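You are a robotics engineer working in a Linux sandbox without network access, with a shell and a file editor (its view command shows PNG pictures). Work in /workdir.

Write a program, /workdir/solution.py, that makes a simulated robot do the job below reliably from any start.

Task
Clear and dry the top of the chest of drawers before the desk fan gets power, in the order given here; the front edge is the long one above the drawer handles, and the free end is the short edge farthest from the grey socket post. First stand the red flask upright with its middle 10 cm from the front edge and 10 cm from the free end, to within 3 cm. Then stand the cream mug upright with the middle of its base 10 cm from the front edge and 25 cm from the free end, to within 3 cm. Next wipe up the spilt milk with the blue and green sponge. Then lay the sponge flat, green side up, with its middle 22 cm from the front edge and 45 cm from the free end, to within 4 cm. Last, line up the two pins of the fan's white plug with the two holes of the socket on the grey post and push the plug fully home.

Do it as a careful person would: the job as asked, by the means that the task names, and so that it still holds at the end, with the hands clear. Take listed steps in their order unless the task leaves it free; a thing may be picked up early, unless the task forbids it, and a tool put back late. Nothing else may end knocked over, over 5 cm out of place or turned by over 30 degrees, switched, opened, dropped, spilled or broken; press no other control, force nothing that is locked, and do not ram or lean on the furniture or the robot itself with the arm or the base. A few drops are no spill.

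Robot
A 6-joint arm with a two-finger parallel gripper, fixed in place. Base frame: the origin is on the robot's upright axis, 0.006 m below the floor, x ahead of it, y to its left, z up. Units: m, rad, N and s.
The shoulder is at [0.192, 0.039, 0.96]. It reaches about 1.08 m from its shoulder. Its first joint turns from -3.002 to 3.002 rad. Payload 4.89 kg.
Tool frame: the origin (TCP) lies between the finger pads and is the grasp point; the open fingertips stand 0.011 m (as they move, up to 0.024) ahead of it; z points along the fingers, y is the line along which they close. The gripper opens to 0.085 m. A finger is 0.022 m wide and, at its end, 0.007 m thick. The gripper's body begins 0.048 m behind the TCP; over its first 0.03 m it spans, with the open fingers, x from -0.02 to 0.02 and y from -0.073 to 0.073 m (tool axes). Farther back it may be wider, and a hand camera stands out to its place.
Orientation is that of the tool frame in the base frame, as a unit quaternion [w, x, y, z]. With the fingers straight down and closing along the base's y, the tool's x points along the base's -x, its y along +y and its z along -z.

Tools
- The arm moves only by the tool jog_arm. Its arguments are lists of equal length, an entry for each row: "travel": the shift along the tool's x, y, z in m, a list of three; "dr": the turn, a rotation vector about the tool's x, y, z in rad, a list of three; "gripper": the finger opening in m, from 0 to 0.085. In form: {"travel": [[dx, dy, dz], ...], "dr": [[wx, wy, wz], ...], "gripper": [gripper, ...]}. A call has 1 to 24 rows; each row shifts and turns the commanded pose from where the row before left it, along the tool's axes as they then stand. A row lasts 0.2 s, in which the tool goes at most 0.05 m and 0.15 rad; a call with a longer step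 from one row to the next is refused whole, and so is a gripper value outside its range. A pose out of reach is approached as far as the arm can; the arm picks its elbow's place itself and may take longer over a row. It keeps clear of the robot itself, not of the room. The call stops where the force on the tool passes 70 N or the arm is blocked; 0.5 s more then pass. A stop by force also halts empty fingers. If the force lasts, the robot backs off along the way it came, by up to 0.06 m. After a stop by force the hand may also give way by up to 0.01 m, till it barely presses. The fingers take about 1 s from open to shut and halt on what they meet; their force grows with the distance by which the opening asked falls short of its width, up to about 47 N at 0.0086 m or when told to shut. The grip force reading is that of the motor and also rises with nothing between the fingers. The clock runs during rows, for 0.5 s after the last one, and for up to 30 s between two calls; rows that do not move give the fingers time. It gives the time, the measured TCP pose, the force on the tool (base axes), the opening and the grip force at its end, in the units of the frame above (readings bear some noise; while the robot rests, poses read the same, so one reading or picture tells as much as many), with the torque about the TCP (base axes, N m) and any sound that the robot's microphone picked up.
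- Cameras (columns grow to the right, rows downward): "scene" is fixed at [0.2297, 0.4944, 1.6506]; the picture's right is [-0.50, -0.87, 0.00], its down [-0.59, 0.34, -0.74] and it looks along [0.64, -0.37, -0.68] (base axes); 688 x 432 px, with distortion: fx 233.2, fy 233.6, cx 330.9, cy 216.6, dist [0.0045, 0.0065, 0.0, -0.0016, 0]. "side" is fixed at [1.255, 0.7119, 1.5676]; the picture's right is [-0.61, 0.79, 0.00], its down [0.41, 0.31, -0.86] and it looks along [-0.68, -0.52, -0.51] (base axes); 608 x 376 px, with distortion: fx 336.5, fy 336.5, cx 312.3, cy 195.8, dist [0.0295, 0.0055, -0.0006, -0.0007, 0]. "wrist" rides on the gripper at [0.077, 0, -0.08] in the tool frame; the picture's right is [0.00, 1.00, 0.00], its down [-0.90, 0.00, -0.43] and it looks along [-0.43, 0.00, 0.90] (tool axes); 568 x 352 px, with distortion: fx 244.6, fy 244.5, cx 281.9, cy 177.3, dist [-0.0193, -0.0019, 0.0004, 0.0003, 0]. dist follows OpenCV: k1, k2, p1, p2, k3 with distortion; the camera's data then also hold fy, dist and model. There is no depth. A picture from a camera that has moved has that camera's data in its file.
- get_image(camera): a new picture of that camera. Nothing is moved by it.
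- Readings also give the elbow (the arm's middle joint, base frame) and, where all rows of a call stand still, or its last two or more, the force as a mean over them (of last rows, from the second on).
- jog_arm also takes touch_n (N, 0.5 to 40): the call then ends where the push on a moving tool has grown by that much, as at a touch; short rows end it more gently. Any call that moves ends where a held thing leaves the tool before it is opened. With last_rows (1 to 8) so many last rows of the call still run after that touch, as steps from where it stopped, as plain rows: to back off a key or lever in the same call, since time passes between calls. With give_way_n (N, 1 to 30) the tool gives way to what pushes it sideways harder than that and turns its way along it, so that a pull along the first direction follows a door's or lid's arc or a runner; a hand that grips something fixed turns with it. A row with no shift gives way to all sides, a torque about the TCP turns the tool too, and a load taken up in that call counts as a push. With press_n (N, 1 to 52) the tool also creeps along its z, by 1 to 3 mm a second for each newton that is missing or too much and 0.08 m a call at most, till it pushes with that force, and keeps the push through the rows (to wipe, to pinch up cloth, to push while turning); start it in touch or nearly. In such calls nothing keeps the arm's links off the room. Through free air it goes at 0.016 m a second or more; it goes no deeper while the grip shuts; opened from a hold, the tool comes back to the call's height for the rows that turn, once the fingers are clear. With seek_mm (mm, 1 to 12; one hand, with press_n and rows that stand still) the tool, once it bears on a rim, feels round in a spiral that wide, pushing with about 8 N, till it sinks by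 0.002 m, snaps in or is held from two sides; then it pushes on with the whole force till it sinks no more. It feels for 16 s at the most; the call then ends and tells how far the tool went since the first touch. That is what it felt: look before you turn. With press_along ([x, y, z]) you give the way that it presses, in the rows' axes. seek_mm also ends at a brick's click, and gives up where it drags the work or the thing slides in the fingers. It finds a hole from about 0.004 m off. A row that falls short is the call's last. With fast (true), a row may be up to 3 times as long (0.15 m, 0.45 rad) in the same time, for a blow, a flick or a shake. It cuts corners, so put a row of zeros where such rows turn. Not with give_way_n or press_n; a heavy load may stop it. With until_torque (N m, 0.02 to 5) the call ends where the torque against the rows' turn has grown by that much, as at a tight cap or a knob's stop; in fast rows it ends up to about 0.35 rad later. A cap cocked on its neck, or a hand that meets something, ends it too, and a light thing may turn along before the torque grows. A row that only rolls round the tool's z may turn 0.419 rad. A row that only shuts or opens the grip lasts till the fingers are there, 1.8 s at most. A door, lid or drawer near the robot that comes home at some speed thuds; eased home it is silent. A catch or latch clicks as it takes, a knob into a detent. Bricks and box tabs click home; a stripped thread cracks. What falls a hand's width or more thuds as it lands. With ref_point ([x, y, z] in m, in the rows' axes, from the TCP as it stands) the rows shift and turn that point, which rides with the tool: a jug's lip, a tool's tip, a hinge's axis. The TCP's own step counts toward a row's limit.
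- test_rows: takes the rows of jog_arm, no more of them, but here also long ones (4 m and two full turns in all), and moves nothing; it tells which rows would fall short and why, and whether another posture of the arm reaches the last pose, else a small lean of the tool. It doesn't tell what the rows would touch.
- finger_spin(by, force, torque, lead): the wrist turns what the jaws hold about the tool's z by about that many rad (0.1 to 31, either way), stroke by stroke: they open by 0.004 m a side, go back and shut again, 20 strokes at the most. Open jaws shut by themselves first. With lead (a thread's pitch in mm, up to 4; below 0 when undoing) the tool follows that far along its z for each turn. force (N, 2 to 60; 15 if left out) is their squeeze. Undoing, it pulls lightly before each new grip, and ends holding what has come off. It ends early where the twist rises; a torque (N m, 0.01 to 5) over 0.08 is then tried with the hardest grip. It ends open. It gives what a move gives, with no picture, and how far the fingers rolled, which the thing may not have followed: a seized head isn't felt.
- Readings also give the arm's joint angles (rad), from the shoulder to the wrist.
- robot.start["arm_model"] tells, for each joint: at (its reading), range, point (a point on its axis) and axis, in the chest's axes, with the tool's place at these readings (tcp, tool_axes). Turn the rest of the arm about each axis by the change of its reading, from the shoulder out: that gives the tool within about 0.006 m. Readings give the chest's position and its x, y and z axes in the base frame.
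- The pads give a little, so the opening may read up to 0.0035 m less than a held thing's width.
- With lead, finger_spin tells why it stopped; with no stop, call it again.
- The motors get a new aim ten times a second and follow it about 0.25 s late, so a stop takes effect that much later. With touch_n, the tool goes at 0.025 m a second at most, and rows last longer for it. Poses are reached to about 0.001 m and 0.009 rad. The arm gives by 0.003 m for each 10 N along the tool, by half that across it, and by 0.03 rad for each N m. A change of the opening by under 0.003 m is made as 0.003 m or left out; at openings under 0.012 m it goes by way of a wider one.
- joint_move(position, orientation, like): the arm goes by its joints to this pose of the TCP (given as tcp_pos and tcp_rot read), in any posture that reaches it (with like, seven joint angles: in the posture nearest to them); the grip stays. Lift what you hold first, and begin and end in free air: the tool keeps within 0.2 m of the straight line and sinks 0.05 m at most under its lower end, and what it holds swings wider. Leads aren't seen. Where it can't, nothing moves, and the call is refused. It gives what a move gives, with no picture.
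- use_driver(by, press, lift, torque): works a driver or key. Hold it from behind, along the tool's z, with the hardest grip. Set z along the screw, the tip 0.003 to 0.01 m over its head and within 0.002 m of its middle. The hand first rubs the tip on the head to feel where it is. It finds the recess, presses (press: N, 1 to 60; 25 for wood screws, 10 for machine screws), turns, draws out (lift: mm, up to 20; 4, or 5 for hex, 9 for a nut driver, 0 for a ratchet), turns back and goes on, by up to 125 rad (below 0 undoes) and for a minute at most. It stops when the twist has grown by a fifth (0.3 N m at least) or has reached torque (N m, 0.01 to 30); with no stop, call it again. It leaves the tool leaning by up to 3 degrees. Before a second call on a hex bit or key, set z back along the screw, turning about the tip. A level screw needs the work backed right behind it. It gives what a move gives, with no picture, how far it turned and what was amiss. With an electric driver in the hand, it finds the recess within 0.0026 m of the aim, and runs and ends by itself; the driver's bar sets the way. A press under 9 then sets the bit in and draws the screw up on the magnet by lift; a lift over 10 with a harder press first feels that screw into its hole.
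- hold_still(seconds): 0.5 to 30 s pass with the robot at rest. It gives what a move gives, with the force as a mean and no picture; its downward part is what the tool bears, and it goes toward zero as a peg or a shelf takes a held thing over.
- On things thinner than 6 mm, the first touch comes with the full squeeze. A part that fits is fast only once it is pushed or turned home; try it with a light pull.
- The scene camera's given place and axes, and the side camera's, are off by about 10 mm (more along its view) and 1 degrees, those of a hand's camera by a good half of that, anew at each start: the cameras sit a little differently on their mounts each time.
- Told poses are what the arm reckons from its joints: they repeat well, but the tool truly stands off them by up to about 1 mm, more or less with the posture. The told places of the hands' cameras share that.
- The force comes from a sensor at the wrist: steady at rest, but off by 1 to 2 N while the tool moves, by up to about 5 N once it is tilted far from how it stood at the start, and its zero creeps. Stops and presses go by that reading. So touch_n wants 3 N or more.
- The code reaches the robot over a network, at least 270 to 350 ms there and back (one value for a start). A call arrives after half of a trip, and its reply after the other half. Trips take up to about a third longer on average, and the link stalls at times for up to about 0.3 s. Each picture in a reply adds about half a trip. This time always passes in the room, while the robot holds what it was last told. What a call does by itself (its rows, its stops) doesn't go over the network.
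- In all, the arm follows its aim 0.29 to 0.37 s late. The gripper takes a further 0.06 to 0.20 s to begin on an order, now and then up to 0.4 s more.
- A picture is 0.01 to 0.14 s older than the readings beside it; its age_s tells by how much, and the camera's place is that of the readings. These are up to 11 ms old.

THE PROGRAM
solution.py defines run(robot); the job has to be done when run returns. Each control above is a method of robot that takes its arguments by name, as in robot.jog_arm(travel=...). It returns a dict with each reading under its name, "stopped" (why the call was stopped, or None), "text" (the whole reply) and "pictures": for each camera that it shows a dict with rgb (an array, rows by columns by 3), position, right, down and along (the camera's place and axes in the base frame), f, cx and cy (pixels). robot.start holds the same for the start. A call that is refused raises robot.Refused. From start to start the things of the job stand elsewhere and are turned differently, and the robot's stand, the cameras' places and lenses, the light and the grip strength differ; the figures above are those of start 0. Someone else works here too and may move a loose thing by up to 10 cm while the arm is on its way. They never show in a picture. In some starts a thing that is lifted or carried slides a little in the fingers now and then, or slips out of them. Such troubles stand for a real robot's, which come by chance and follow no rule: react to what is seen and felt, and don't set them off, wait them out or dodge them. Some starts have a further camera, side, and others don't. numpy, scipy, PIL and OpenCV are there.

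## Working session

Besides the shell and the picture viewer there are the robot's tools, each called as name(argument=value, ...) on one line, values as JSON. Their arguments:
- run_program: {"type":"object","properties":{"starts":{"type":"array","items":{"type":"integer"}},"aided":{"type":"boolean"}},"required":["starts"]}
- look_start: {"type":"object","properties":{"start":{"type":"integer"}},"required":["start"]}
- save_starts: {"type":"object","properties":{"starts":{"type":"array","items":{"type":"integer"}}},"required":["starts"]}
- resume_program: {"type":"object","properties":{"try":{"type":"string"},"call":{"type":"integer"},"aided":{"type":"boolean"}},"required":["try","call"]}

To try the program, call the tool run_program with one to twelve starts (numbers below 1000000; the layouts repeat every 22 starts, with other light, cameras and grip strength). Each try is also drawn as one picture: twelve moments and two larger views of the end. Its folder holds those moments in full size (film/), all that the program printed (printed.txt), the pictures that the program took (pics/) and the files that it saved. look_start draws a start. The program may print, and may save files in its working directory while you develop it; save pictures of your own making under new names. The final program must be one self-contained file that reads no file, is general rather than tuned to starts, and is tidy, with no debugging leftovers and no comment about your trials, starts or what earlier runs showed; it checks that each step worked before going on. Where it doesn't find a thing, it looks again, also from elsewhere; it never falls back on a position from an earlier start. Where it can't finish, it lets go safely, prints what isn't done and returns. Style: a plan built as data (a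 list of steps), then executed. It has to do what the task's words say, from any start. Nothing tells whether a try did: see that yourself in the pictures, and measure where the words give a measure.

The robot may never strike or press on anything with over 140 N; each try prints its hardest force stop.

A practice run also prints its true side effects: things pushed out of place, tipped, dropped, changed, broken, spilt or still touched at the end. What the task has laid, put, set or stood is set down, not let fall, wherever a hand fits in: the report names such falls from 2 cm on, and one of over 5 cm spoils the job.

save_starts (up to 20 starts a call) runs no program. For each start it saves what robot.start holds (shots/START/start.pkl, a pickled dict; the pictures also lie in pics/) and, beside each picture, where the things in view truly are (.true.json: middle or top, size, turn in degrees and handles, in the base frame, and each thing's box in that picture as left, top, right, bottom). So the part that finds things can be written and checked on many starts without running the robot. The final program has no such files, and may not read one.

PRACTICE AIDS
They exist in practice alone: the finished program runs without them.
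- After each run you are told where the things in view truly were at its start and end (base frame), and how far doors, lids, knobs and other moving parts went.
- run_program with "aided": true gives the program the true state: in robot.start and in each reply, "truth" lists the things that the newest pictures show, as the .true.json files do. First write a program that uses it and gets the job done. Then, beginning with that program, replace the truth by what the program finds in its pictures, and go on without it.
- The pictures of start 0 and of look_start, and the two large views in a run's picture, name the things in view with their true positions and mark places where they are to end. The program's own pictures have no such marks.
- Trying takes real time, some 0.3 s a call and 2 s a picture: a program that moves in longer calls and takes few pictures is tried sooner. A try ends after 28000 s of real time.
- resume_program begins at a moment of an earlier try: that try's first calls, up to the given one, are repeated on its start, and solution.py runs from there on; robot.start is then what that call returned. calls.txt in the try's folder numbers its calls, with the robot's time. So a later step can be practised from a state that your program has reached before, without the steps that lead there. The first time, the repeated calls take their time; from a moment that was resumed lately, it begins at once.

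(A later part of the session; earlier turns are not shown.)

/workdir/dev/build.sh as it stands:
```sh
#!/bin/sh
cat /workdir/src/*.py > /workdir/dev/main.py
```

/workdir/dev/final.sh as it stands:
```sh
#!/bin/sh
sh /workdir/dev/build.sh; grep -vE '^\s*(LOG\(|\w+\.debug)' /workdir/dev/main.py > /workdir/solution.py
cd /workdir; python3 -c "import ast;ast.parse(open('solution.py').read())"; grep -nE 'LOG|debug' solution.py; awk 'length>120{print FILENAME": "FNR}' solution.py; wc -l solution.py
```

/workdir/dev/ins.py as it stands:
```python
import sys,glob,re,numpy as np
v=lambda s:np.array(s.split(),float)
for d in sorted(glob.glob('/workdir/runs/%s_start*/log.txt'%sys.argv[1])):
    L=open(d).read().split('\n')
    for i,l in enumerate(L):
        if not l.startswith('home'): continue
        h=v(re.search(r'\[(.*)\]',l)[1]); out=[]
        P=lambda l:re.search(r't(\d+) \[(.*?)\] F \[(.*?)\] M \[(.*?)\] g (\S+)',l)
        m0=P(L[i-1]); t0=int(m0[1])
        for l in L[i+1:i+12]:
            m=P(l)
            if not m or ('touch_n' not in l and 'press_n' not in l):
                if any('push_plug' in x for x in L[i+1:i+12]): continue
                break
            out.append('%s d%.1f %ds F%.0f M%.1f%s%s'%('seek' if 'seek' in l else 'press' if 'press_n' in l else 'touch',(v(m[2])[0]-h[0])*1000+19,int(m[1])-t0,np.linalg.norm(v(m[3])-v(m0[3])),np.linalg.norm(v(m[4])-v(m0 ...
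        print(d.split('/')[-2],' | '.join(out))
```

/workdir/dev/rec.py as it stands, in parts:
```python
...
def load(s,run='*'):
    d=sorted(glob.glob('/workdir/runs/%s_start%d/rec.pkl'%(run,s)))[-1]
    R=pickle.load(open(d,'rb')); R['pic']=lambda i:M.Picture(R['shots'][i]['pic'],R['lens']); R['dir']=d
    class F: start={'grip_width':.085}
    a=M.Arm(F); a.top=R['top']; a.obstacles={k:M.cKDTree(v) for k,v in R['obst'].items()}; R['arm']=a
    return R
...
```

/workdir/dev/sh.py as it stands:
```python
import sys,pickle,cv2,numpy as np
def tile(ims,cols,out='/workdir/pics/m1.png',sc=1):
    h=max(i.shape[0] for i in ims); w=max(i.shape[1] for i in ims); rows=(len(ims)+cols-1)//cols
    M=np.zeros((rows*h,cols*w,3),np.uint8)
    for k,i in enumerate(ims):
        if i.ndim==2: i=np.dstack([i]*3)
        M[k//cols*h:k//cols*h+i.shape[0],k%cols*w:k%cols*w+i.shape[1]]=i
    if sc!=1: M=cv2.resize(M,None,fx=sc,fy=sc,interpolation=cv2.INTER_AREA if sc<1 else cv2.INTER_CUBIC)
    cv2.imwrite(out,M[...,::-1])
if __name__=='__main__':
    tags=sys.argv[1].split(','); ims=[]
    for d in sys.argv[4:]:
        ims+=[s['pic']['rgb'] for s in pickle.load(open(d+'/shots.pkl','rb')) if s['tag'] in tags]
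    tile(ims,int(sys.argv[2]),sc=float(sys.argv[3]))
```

run_program(starts=[100,101,102,103,104,105,106,107,108,109,110], aided=false)

```text
start 100: the program ran to its end; ended at 531 s after 233 calls; force stops 0; side effects: none; picture: runs/029_start100/film.png
truly, at the start (base frame, m): vacuum flask middle [0.576, 0.046, 1.048], turned -82.0 degrees; chest top top [0.639, -0.081, 0.922], turned -91.0 degrees; mug middle [0.612, -0.08, 0.969], turned 179.0 degrees; sponge middle [0.759, -0.009, 0.938]; desk fan plug middle [0.438, -0.312, 0.943], turned -157.0 degrees; socket middle [0.468, -0.54, 1.052], turned 179.0 degrees; flask cup middle [0.577, 0.046, 1.154], turned -82.0 degrees; spray bottle trigger middle [0.746, 0.19, 1.147], turned to -0.0 degrees (shut 0.0, open 20.0)
truly, at the end (base frame, m): vacuum flask middle [0.511, 0.258, 1.048], turned -52.0 degrees; chest top top [0.639, -0.081, 0.922], turned -91.0 degrees; mug middle [0.49, 0.105, 0.969], turned -151.0 degrees; sponge middle [0.62, -0.088, 0.938]; desk fan plug middle [0.468, -0.527, 1.052], turned 179.0 degrees; socket middle [0.468, -0.54, 1.052], turned 179.0 degrees; desk fan cord middle [0.549, -0.433, 0.98]; desk fan middle [0.707, -0.347, 1.121], turned 109.0 degrees; desk fan vanes middle [0.746, -0.333, 1.187], turned to -0.0 degrees (shut 0.0, open 180.0); desk fan speed dial middle [0.773, -0.324, 0.969], turned to 0.0 degrees (shut 0.0, open 120.0)
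truly, parts that move: spray bottle trigger turns from 0 (shut) to 20 (open) degrees: -0 at the start, -0 to -0 on the way, -0 at the end; desk fan vanes turns from 0 (shut) to 180 (open) degrees: -0 at the start, -0 to -0 on the way, -0 at the end; desk fan speed dial turns from 0 (shut) to 120 (open) degrees: 0 at the start, 0 to 0 on the way, 0 at the end; top chest drawer slides from 0 (shut) to 381 (open) mm: -0 at the start, -0 to -0 on the way, -0 at the end; second chest drawer slides from 0 (shut) to 381 (open) mm: 0 at the start, 0 to 0 on the way, 0 at the end
All done.

start 101: the program ran to its end; ended at 540 s after 234 calls; force stops 0; side effects: none; picture: runs/029_start101/film.png
truly, at the start (base frame, m): vacuum flask middle [0.658, -0.048, 1.043], turned 55.0 degrees; chest top top [0.697, -0.075, 0.917], turned -97.0 degrees; mug middle [0.517, -0.238, 0.964], turned 173.0 degrees; sponge middle [0.836, -0.044, 0.933]; desk fan plug middle [0.48, -0.318, 0.938], turned -135.0 degrees; socket middle [0.482, -0.516, 1.046], turned 173.0 degrees; flask cup middle [0.658, -0.048, 1.148], turned 55.0 degrees; spray bottle trigger middle [0.83, 0.184, 1.142], turned to -0.0 degrees (shut 0.0, open 20.0)
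truly, at the end (base frame, m): vacuum flask middle [0.6, 0.276, 1.043], turned 84.0 degrees; chest top top [0.697, -0.075, 0.917], turned -97.0 degrees; mug middle [0.566, 0.122, 0.964], turned -157.0 degrees; sponge middle [0.678, -0.082, 0.933]; desk fan plug middle [0.483, -0.502, 1.046], turned 173.0 degrees; socket middle [0.482, -0.516, 1.046], turned 173.0 degrees; desk fan cord middle [0.573, -0.42, 0.971]; desk fan middle [0.739, -0.346, 1.116], turned 103.0 degrees; desk fan vanes middle [0.779, -0.337, 1.182], turned to -0.0 degrees (shut 0.0, open 180.0); desk fan speed dial middle [0.807, -0.33, 0.964], turned to 0.0 degrees (shut 0.0, open 120.0)
truly, parts that move: spray bottle trigger turns from 0 (shut) to 20 (open) degrees: -0 at the start, -0 to -0 on the way, -0 at the end; desk fan vanes turns from 0 (shut) to 180 (open) degrees: -0 at the start, -0 to -0 on the way, -0 at the end; desk fan speed dial turns from 0 (shut) to 120 (open) degrees: 0 at the start, 0 to 0 on the way, 0 at the end; top chest drawer slides from 0 (shut) to 381 (open) mm: -0 at the start, -0 to -0 on the way, -0 at the end; second chest drawer slides from 0 (shut) to 381 (open) mm: 0 at the start, 0 to 0 on the way, 0 at the end
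All done.

start 102: the program ran to its end; ended at 576 s after 250 calls; force stops 0; side effects: none; picture: runs/029_start102/film.png
truly, at the start (base frame, m): vacuum flask middle [0.493, -0.025, 1.051], turned -116.0 degrees; chest top top [0.686, -0.087, 0.925], turned -90.0 degrees; mug middle [0.499, -0.275, 0.972], turned 180.0 degrees; sponge middle [0.667, 0.044, 0.941]; desk fan plug middle [0.501, -0.491, 0.946], turned 158.0 degrees; socket middle [0.523, -0.549, 1.055], turned 180.0 degrees; flask cup middle [0.493, -0.025, 1.157], turned -116.0 degrees
truly, at the end (base frame, m): vacuum flask middle [0.547, 0.256, 1.051], turned -86.0 degrees; chest top top [0.686, -0.087, 0.925], turned -90.0 degrees; mug middle [0.532, 0.096, 0.972], turned -150.0 degrees; sponge middle [0.668, -0.1, 0.941]; desk fan plug middle [0.523, -0.535, 1.055], turned 180.0 degrees; socket middle [0.523, -0.549, 1.055], turned 180.0 degrees; desk fan cord middle [0.58, -0.437, 0.975]; desk fan middle [0.759, -0.352, 1.124], turned 110.0 degrees; desk fan vanes middle [0.798, -0.337, 1.19], turned to -0.0 degrees (shut 0.0, open 180.0); desk fan speed dial middle [0.825, -0.328, 0.972], turned to 0.0 degrees (shut 0.0, open 120.0)
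truly, parts that move: desk fan vanes turns from 0 (shut) to 180 (open) degrees: -0 at the start, -0 to -0 on the way, -0 at the end; spray bottle trigger turns from 0 (shut) to 20 (open) degrees: -0 at the start, -0 to -0 on the way, -0 at the end; desk fan speed dial turns from 0 (shut) to 120 (open) degrees: 0 at the start, 0 to 0 on the way, 0 at the end; top chest drawer slides from 0 (shut) to 381 (open) mm: -0 at the start, -0 to -0 on the way, -0 at the end; second chest drawer slides from 0 (shut) to 381 (open) mm: 0 at the start, 0 to 0 on the way, 0 at the end
Setback in trying to plug in the fan: stopped in row 1: the held thing left the tool; the commanded pose is now the measured one
All done.

start 103: the program ran to its end; ended at 452 s after 195 calls; force stops 0; side effects: none; picture: runs/029_start103/film.png
truly, at the start (base frame, m): vacuum flask middle [0.518, 0.111, 1.046], turned 121.0 degrees; chest top top [0.651, -0.068, 0.92], turned -94.0 degrees; mug middle [0.64, -0.086, 0.967], turned 176.0 degrees; sponge middle [0.767, 0.035, 0.936]; desk fan plug middle [0.446, -0.442, 0.941], turned 117.0 degrees; socket middle [0.46, -0.52, 1.05], turned 176.0 degrees; flask cup middle [0.518, 0.111, 1.152], turned 121.0 degrees; spray bottle trigger middle [0.769, 0.198, 1.145], turned to -0.0 degrees (shut 0.0, open 20.0); spray bottle middle [0.773, 0.161, 1.055], turned -84.0 degrees
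truly, at the end (base frame, m): vacuum flask middle [0.535, 0.277, 1.046], turned 154.0 degrees; chest top top [0.651, -0.068, 0.92], turned -94.0 degrees; mug middle [0.506, 0.122, 0.967], turned -154.0 degrees; sponge middle [0.632, -0.078, 0.936]; desk fan plug middle [0.461, -0.507, 1.05], turned 176.0 degrees; socket middle [0.46, -0.52, 1.05], turned 176.0 degrees; desk fan cord middle [0.526, -0.419, 0.963]; desk fan middle [0.707, -0.337, 1.119], turned 106.0 degrees; desk fan vanes middle [0.747, -0.325, 1.185], turned to -0.0 degrees (shut 0.0, open 180.0); desk fan speed dial middle [0.775, -0.317, 0.967], turned to 0.0 degrees (shut 0.0, open 120.0)
truly, parts that move: spray bottle trigger turns from 0 (shut) to 20 (open) degrees: -0 at the start, -0 to -0 on the way, -0 at the end; desk fan vanes turns from 0 (shut) to 180 (open) degrees: -0 at the start, -0 to -0 on the way, -0 at the end; desk fan speed dial turns from 0 (shut) to 120 (open) degrees: 0 at the start, 0 to 0 on the way, 0 at the end; top chest drawer slides from 0 (shut) to 381 (open) mm: -0 at the start, -0 to -0 on the way, -0 at the end; second chest drawer slides from 0 (shut) to 381 (open) mm: 0 at the start, 0 to 0 on the way, 0 at the end
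Setback in trying to stand the flask at its spot: the flask has slipped in the fingers
All done.

start 104: the program ran to its end; ended at 451 s after 187 calls; force stops 0; side effects: none; picture: runs/029_start104/film.png
truly, at the start (base frame, m): vacuum flask middle [0.52, 0.184, 1.056], turned 56.0 degrees; chest top top [0.678, 0.038, 0.93], turned -85.0 degrees; mug middle [0.669, -0.012, 0.977], turned -175.0 degrees; sponge middle [0.663, 0.251, 0.946]; desk fan plug middle [0.506, -0.294, 0.949], turned -156.0 degrees; socket middle [0.56, -0.439, 1.06], turned -175.0 degrees; flask cup middle [0.52, 0.184, 1.162], turned 56.0 degrees
truly, at the end (base frame, m): vacuum flask middle [0.508, 0.363, 1.056], turned 86.0 degrees; chest top top [0.678, 0.038, 0.93], turned -85.0 degrees; mug middle [0.508, 0.204, 0.977], turned -145.0 degrees; sponge middle [0.66, 0.025, 0.946]; desk fan plug middle [0.559, -0.425, 1.06], turned -174.0 degrees; socket middle [0.56, -0.439, 1.06], turned -175.0 degrees; desk fan cord middle [0.597, -0.32, 0.991]; desk fan vanes middle [0.813, -0.201, 1.195], turned to -0.0 degrees (shut 0.0, open 180.0); desk fan middle [0.776, -0.219, 1.129], turned 115.0 degrees
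truly, parts that move: desk fan vanes turns from 0 (shut) to 180 (open) degrees: -0 at the start, -0 to -0 on the way, -0 at the end; spray bottle trigger turns from 0 (shut) to 20 (open) degrees: -0 at the start, -0 to -0 on the way, -0 at the end; desk fan speed dial turns from 0 (shut) to 120 (open) degrees: 0 at the start, 0 to 0 on the way, 0 at the end; top chest drawer slides from 0 (shut) to 381 (open) mm: -0 at the start, -0 to -0 on the way, -0 at the end; second chest drawer slides from 0 (shut) to 381 (open) mm: 0 at the start, 0 to 0 on the way, 0 at the end
All done.

start 105: the program ran to its end; ended at 439 s after 192 calls; force stops 0; side effects: none; picture: runs/029_start105/film.png
truly, at the start (base frame, m): vacuum flask middle [0.483, -0.018, 1.038], turned 75.0 degrees; chest top top [0.643, -0.118, 0.911], turned -94.0 degrees; mug middle [0.455, -0.278, 0.959], turned 176.0 degrees; sponge middle [0.715, -0.028, 0.928]; desk fan plug middle [0.397, -0.442, 0.933], turned 39.0 degrees; socket middle [0.445, -0.567, 1.041], turned 176.0 degrees; flask cup middle [0.483, -0.018, 1.143], turned 75.0 degrees; spray bottle trigger middle [0.765, 0.147, 1.137], turned to -0.0 degrees (shut 0.0, open 20.0)
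truly, at the end (base frame, m): vacuum flask middle [0.53, 0.232, 1.038], turned 105.0 degrees; chest top top [0.643, -0.118, 0.911], turned -94.0 degrees; mug middle [0.503, 0.076, 0.959], turned -155.0 degrees; sponge middle [0.622, -0.127, 0.928]; desk fan plug middle [0.446, -0.553, 1.041], turned 174.0 degrees; socket middle [0.445, -0.567, 1.041], turned 176.0 degrees; desk fan cord middle [0.522, -0.48, 0.933]; desk fan middle [0.695, -0.387, 1.111], turned 106.0 degrees; desk fan vanes middle [0.735, -0.376, 1.176], turned to -0.0 degrees (shut 0.0, open 180.0); desk fan speed dial middle [0.763, -0.369, 0.959], turned to 0.0 degrees (shut 0.0, open 120.0)
truly, parts that move: spray bottle trigger turns from 0 (shut) to 20 (open) degrees: -0 at the start, -0 to -0 on the way, -0 at the end; desk fan vanes turns from 0 (shut) to 180 (open) degrees: -0 at the start, -0 to -0 on the way, -0 at the end; desk fan speed dial turns from 0 (shut) to 120 (open) degrees: 0 at the start, 0 to 0 on the way, 0 at the end; top chest drawer slides from 0 (shut) to 381 (open) mm: -0 at the start, -0 to -0 on the way, -0 at the end; second chest drawer slides from 0 (shut) to 381 (open) mm: 0 at the start, 0 to 0 on the way, 0 at the end
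All done.

start 106: the program ran to its end; ended at 466 s after 202 calls; force stops 0; side effects: none; picture: runs/029_start106/film.png
truly, at the start (base frame, m): vacuum flask middle [0.678, 0.015, 1.055], turned 63.0 degrees; chest top top [0.647, 0.049, 0.929], turned -86.0 degrees; mug middle [0.487, -0.133, 0.976], turned -176.0 degrees; sponge middle [0.621, 0.239, 0.945]; desk fan plug middle [0.496, -0.229, 0.95], turned 38.0 degrees; socket middle [0.521, -0.425, 1.059], turned -176.0 degrees
truly, at the end (base frame, m): vacuum flask middle [0.483, 0.38, 1.055], turned 93.0 degrees; chest top top [0.647, 0.049, 0.929], turned -86.0 degrees; mug middle [0.48, 0.218, 0.976], turned -146.0 degrees; sponge middle [0.63, 0.038, 0.945]; desk fan plug middle [0.52, -0.412, 1.059], turned -176.0 degrees; socket middle [0.521, -0.425, 1.059], turned -176.0 degrees; desk fan cord middle [0.591, -0.327, 0.957]; desk fan middle [0.741, -0.209, 1.128], turned 114.0 degrees; desk fan vanes middle [0.778, -0.192, 1.194], turned to -0.0 degrees (shut 0.0, open 180.0); desk fan speed dial middle [0.804, -0.18, 0.976], turned to 0.0 degrees (shut 0.0, open 120.0)
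truly, parts that move: desk fan vanes turns from 0 (shut) to 180 (open) degrees: -0 at the start, -0 to -0 on the way, -0 at the end; spray bottle trigger turns from 0 (shut) to 20 (open) degrees: -0 at the start, -0 to -0 on the way, -0 at the end; desk fan speed dial turns from 0 (shut) to 120 (open) degrees: 0 at the start, 0 to 0 on the way, 0 at the end; top chest drawer slides from 0 (shut) to 381 (open) mm: -0 at the start, -0 to -0 on the way, -0 at the end; second chest drawer slides from 0 (shut) to 381 (open) mm: 0 at the start, 0 to 0 on the way, 0 at the end
All done.

start 107: the program ran to its end; ended at 520 s after 226 calls; force stops 0; side effects: none; picture: runs/029_start107/film.png
truly, at the start (base frame, m): vacuum flask middle [0.516, 0.079, 1.042], turned 56.0 degrees; chest top top [0.655, -0.149, 0.915], turned -97.0 degrees; mug middle [0.475, -0.312, 0.963], turned 173.0 degrees; sponge middle [0.783, -0.111, 0.932]; desk fan plug middle [0.469, -0.506, 0.937], turned -83.0 degrees; socket middle [0.44, -0.59, 1.045], turned 173.0 degrees; flask cup middle [0.516, 0.079, 1.147], turned 56.0 degrees
truly, at the end (base frame, m): vacuum flask middle [0.557, 0.208, 1.042], turned 56.0 degrees; chest top top [0.655, -0.149, 0.915], turned -97.0 degrees; mug middle [0.522, 0.049, 0.963], turned -157.0 degrees; sponge middle [0.636, -0.16, 0.932]; desk fan plug middle [0.442, -0.577, 1.045], turned 173.0 degrees; socket middle [0.44, -0.59, 1.045], turned 173.0 degrees; desk fan cord middle [0.53, -0.509, 0.945]; desk fan middle [0.697, -0.42, 1.115], turned 103.0 degrees; desk fan vanes middle [0.737, -0.411, 1.18], turned to -0.0 degrees (shut 0.0, open 180.0); desk fan speed dial middle [0.765, -0.404, 0.963], turned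 to 0.0 degrees (shut 0.0, open 120.0)
truly, parts that move: desk fan vanes turns from 0 (shut) to 180 (open) degrees: -0 at the start, -0 to -0 on the way, -0 at the end; spray bottle trigger turns from 0 (shut) to 20 (open) degrees: -0 at the start, -0 to -0 on the way, -0 at the end; desk fan speed dial turns from 0 (shut) to 120 (open) degrees: 0 at the start, 0 to 0 on the way, 0 at the end; top chest drawer slides from 0 (shut) to 381 (open) mm: -0 at the start, -0 to -0 on the way, -0 at the end; second chest drawer slides from 0 (shut) to 381 (open) mm: 0 at the start, 0 to 0 on the way, 0 at the end
All done.

start 108: the program ran to its end; ended at 441 s after 190 calls; force stops 0; side effects: none; picture: runs/029_start108/film.png
truly, at the start (base frame, m): vacuum flask middle [0.621, 0.271, 1.049], turned -106.0 degrees; chest top top [0.685, 0.005, 0.923], turned -87.0 degrees; mug middle [0.501, -0.176, 0.97], turned -177.0 degrees; sponge middle [0.705, 0.07, 0.939]; desk fan plug middle [0.505, -0.329, 0.944], turned 135.0 degrees; socket middle [0.548, -0.466, 1.053], turned -177.0 degrees; flask cup middle [0.621, 0.271, 1.155], turned -106.0 degrees
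truly, at the end (base frame, m): vacuum flask middle [0.53, 0.338, 1.049], turned -106.0 degrees; mug middle [0.523, 0.178, 0.97], turned -147.0 degrees; sponge middle [0.668, -0.007, 0.939]; desk fan plug middle [0.547, -0.453, 1.053], turned -177.0 degrees; socket middle [0.548, -0.466, 1.053], turned -177.0 degrees; desk fan cord middle [0.596, -0.347, 0.973]; desk fan middle [0.772, -0.256, 1.122], turned 113.0 degrees; desk fan vanes middle [0.811, -0.239, 1.188], turned to -0.0 degrees (shut 0.0, open 180.0)
truly, parts that move: desk fan vanes turns from 0 (shut) to 180 (open) degrees: -0 at the start, -0 to -0 on the way, -0 at the end; spray bottle trigger turns from 0 (shut) to 20 (open) degrees: -0 at the start, -0 to -0 on the way, -0 at the end; desk fan speed dial turns from 0 (shut) to 120 (open) degrees: 0 at the start, 0 to 0 on the way, 0 at the end; top chest drawer slides from 0 (shut) to 381 (open) mm: -0 at the start, -0 to -0 on the way, -0 at the end; second chest drawer slides from 0 (shut) to 381 (open) mm: 0 at the start, 0 to 0 on the way, 0 at the end
All done.

start 109: the program ran to its end; ended at 445 s after 194 calls; force stops 0; side effects: none; picture: runs/029_start109/film.png
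truly, at the start (base frame, m): vacuum flask middle [0.501, 0.191, 1.048], turned 85.0 degrees; chest top top [0.619, 0.021, 0.922], turned -83.0 degrees; mug middle [0.459, -0.169, 0.969], turned -173.0 degrees; sponge middle [0.647, 0.092, 0.938]; desk fan plug middle [0.486, -0.248, 0.943], turned 26.0 degrees; socket middle [0.513, -0.458, 1.052], turned -173.0 degrees; flask cup middle [0.501, 0.191, 1.154], turned 85.0 degrees
truly, at the end (base frame, m): vacuum flask middle [0.443, 0.344, 1.048], turned 115.0 degrees; mug middle [0.451, 0.178, 0.969], turned -112.0 degrees; sponge middle [0.604, 0.008, 0.938]; desk fan plug middle [0.511, -0.444, 1.052], turned -173.0 degrees; socket middle [0.513, -0.458, 1.052], turned -173.0 degrees; desk fan cord middle [0.577, -0.357, 0.948]; desk fan middle [0.723, -0.233, 1.121], turned 117.0 degrees; desk fan vanes middle [0.76, -0.214, 1.187], turned to -0.0 degrees (shut 0.0, open 180.0)
truly, parts that move: desk fan vanes turns from 0 (shut) to 180 (open) degrees: -0 at the start, -0 to -0 on the way, -0 at the end; spray bottle trigger turns from 0 (shut) to 20 (open) degrees: -0 at the start, -0 to -0 on the way, -0 at the end; desk fan speed dial turns from 0 (shut) to 120 (open) degrees: 0 at the start, 0 to 0 on the way, 0 at the end; top chest drawer slides from 0 (shut) to 381 (open) mm: -0 at the start, -0 to -0 on the way, -0 at the end; second chest drawer slides from 0 (shut) to 381 (open) mm: 0 at the start, 0 to 0 on the way, 0 at the end
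All done.

start 110: the program ran to its end; ended at 446 s after 192 calls; force stops 0; side effects: none; picture: runs/029_start110/film.png
truly, at the start (base frame, m): vacuum flask middle [0.52, 0.353, 1.053], turned 173.0 degrees; chest top top [0.633, 0.077, 0.926], turned -84.0 degrees; mug middle [0.494, -0.122, 0.974], turned -174.0 degrees; sponge middle [0.628, 0.156, 0.943]; desk fan plug middle [0.512, -0.303, 0.948], turned 53.0 degrees; socket middle [0.521, -0.4, 1.056], turned -174.0 degrees; desk fan cord middle [0.576, -0.292, 0.944]
truly, at the end (base frame, m): vacuum flask middle [0.46, 0.401, 1.053], turned 173.0 degrees; chest top top [0.633, 0.077, 0.926], turned -84.0 degrees; mug middle [0.47, 0.235, 0.974], turned -114.0 degrees; sponge middle [0.616, 0.064, 0.943]; desk fan plug middle [0.52, -0.387, 1.056], turned -174.0 degrees; socket middle [0.521, -0.4, 1.056], turned -174.0 degrees; desk fan cord middle [0.564, -0.292, 0.965]; desk fan middle [0.734, -0.178, 1.126], turned 116.0 degrees; desk fan vanes middle [0.772, -0.16, 1.191], turned to -0.0 degrees (shut 0.0, open 180.0); desk fan speed dial middle [0.797, -0.147, 0.974], turned to 0.0 degrees (shut 0.0, open 120.0)
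truly, parts that move: desk fan vanes turns from 0 (shut) to 180 (open) degrees: -0 at the start, -0 to -0 on the way, -0 at the end; spray bottle trigger turns from 0 (shut) to 20 (open) degrees: -0 at the start, -0 to -0 on the way, -0 at the end; desk fan speed dial turns from 0 (shut) to 120 (open) degrees: 0 at the start, 0 to 0 on the way, 0 at the end; top chest drawer slides from 0 (shut) to 381 (open) mm: -0 at the start, -0 to -0 on the way, -0 at the end; second chest drawer slides from 0 (shut) to 381 (open) mm: 0 at the start, 0 to 0 on the way, 0 at the end
All done.
```

```bash
cd /workdir && cp solution.py dev/solution_v1.py && cat > dev/meas.py <<'E'
import sys,numpy as np
# start topx topy yaw | flask | mug x y yaw | sponge | plug | socket
for l in sys.stdin:
    v=np.array(l.split(),float); a=np.radians(v[3]); A=np.array([[np.cos(a),np.sin(a)],[-np.sin(a),np.cos(a)]])
    loc=lambda p:(A@(p-v[1:3])+[.4405,.2375])*100
    m=np.radians(v[8]); mug=v[6:8]-.0195*np.array([np.cos(m),np.sin(m)])
    e=[np.linalg.norm(loc(p)-t) for p,t in((v[4:6],(10,10)),(mug,(25,10)),(v[9:11],(45,22)))]
    print(int(v[0]),'off by cm: flask %.1f mug %.1f sponge %.1f'%tuple(e),'plug-socket %.0f mm'%(1000*np.linalg.norm(v[11:13]-v[13:15])))
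E
python3 dev/meas.py <<'E'
100 .639 -.081 -91 .511 .258 .49 .105 -151 .62 -.088 .468 -.527 .468 -.54
101 .697 -.075 -97 .6 .276 .566 .122 -157 .678 -.082 .483 -.502 .482 -.516
102 .686 -.087 -90 .547 .256 .532 .096 -150 .668 -.1 .523 -.535 .523 -.549
103 .651 -.068 -94 .535 .277 .506 .122 -154 .632 -.078 .461 -.507 .46 -.52
104 .678 .038 -85 .508 .363 .508 .204 -145 .66 .025 .559 -.425 .56 -.439
105 .643 -.118 -94 .53 .232 .503 .076 -155 .622 -.127 .446 -.553 .445 -.567
106 .647 .049 -86 .483 .38 .48 .218 -146 .63 .038 .52 -.412 .521 -.425
107 .655 -.149 -97 .557 .208 .522 .049 -157 .636 -.16 .442 -.577 .44 -.59
108 .685 .005 -87 .53 .338 .523 .178 -147 .668 -.007 .547 -.453 .548 -.466
109 .619 .021 -83 .443 .344 .451 .178 -112 .604 .008 .511 -.444 .513 -.458
110 .633 .077 -84 .46 .401 .47 .235 -114 .616 .064 .52 -.387 .521 -.4
E
ls runs/029_start100/film | head -20 | tr '\n' ' '; ls runs/029_start100/pics | wc -l
```

```text
100 off by cm: flask 0.5 mug 0.3 sponge 0.3 plug-socket 13 mm
101 off by cm: flask 0.4 mug 0.1 sponge 0.1 plug-socket 14 mm
102 off by cm: flask 0.3 mug 0.2 sponge 0.4 plug-socket 14 mm
103 off by cm: flask 0.5 mug 0.4 sponge 0.2 plug-socket 13 mm
104 off by cm: flask 0.4 mug 0.1 sponge 0.2 plug-socket 14 mm
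105 off by cm: flask 0.1 mug 0.3 sponge 0.3 plug-socket 14 mm
106 off by cm: flask 0.3 mug 0.1 sponge 0.0 plug-socket 13 mm
107 off by cm: flask 0.4 mug 0.2 sponge 0.4 plug-socket 13 mm
108 off by cm: flask 0.0 mug 0.2 sponge 0.2 plug-socket 13 mm
109 off by cm: flask 0.3 mug 0.3 sponge 0.2 plug-socket 14 mm
110 off by cm: flask 0.1 mug 0.2 sponge 0.2 plug-socket 13 mm
00_0s.png 01_22s.png 02_48s.png 03_75s.png 04_108s.png 05_137s.png 06_176s.png 07_222s.png 08_279s.png 09_353s.png 10_450s.png 11_531s.png 150
```

View /workdir/runs/029_start102/film.png

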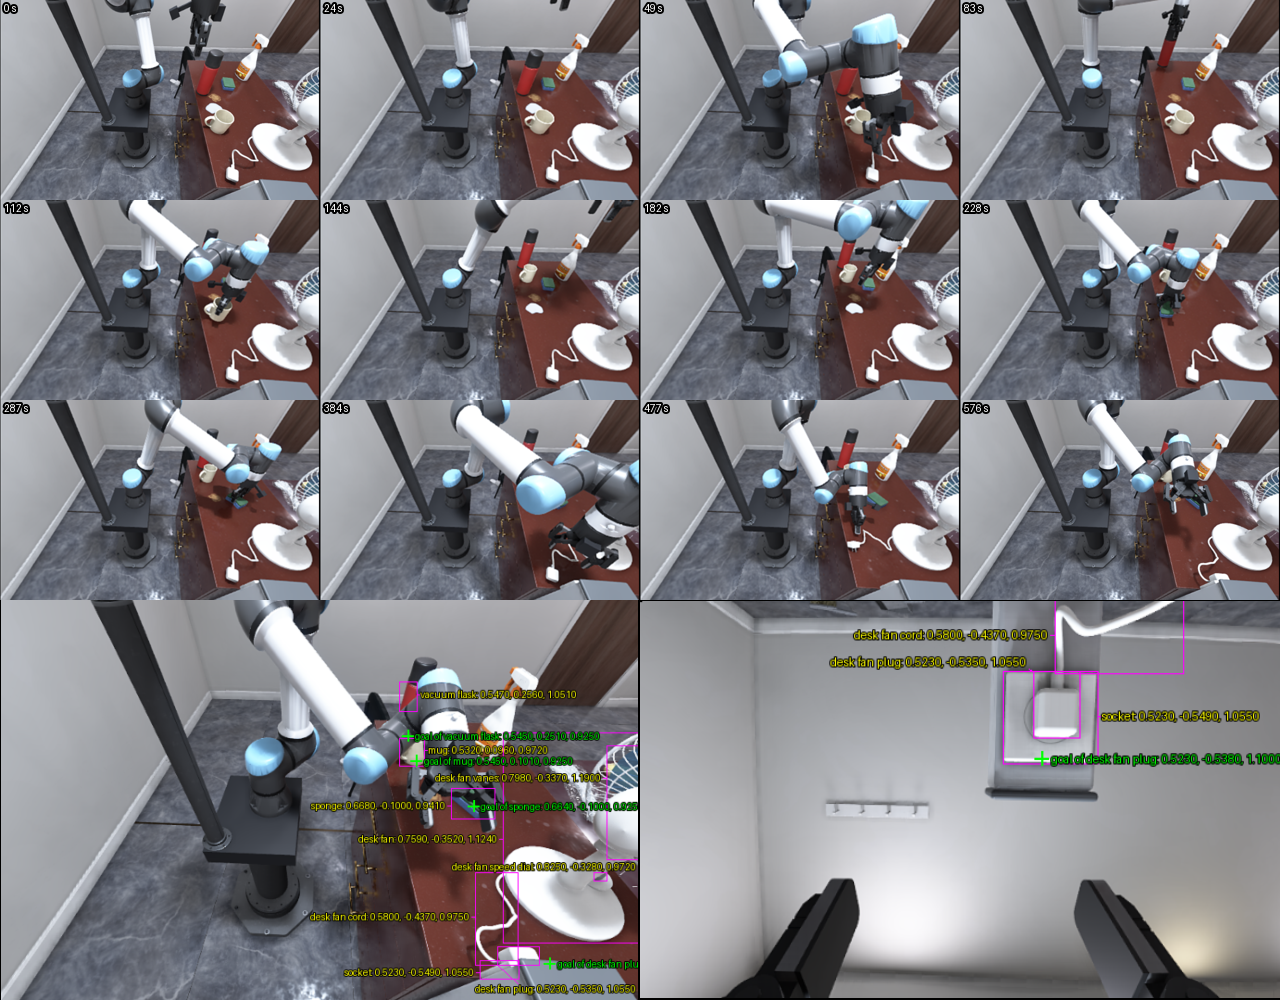

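```bash
cd /workdir/dev && cat > milkview.py <<'E'
import sys,glob,json,cv2,numpy as np
from sh import tile
ims=[]
for d in sorted(glob.glob('/workdir/runs/%s_start*'%sys.argv[1])):
    c=[]
    for f in sorted(glob.glob(d+'/pics/*wrist.json')):
        j=json.load(open(f))
        if 1.19<j['position'][2]<1.25 and j['along'][2]<-.975: c.append(f)
    pair=[cv2.imread(f.replace('.json','.png'))[90:260,175:385,::-1] for f in (c[0],c[-1])]
    im=np.ascontiguousarray(np.vstack(pair)); cv2.putText(im,'%s n%d'%(d.split('start')[1],len(c)),(2,14),0,.5,(255,255,0),1); ims.append(im)
tile(ims,6)
E
python3 milkview.py 029
```

```text
(no output)
```

View /workdir/pics/m1.png

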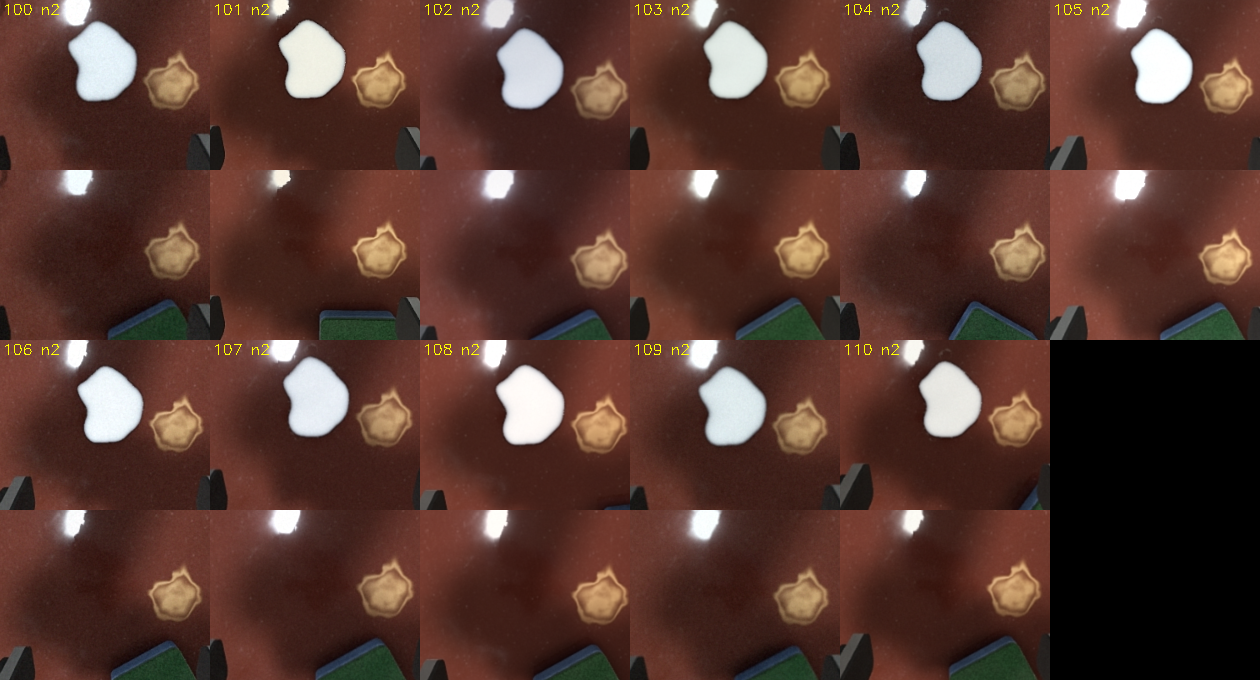

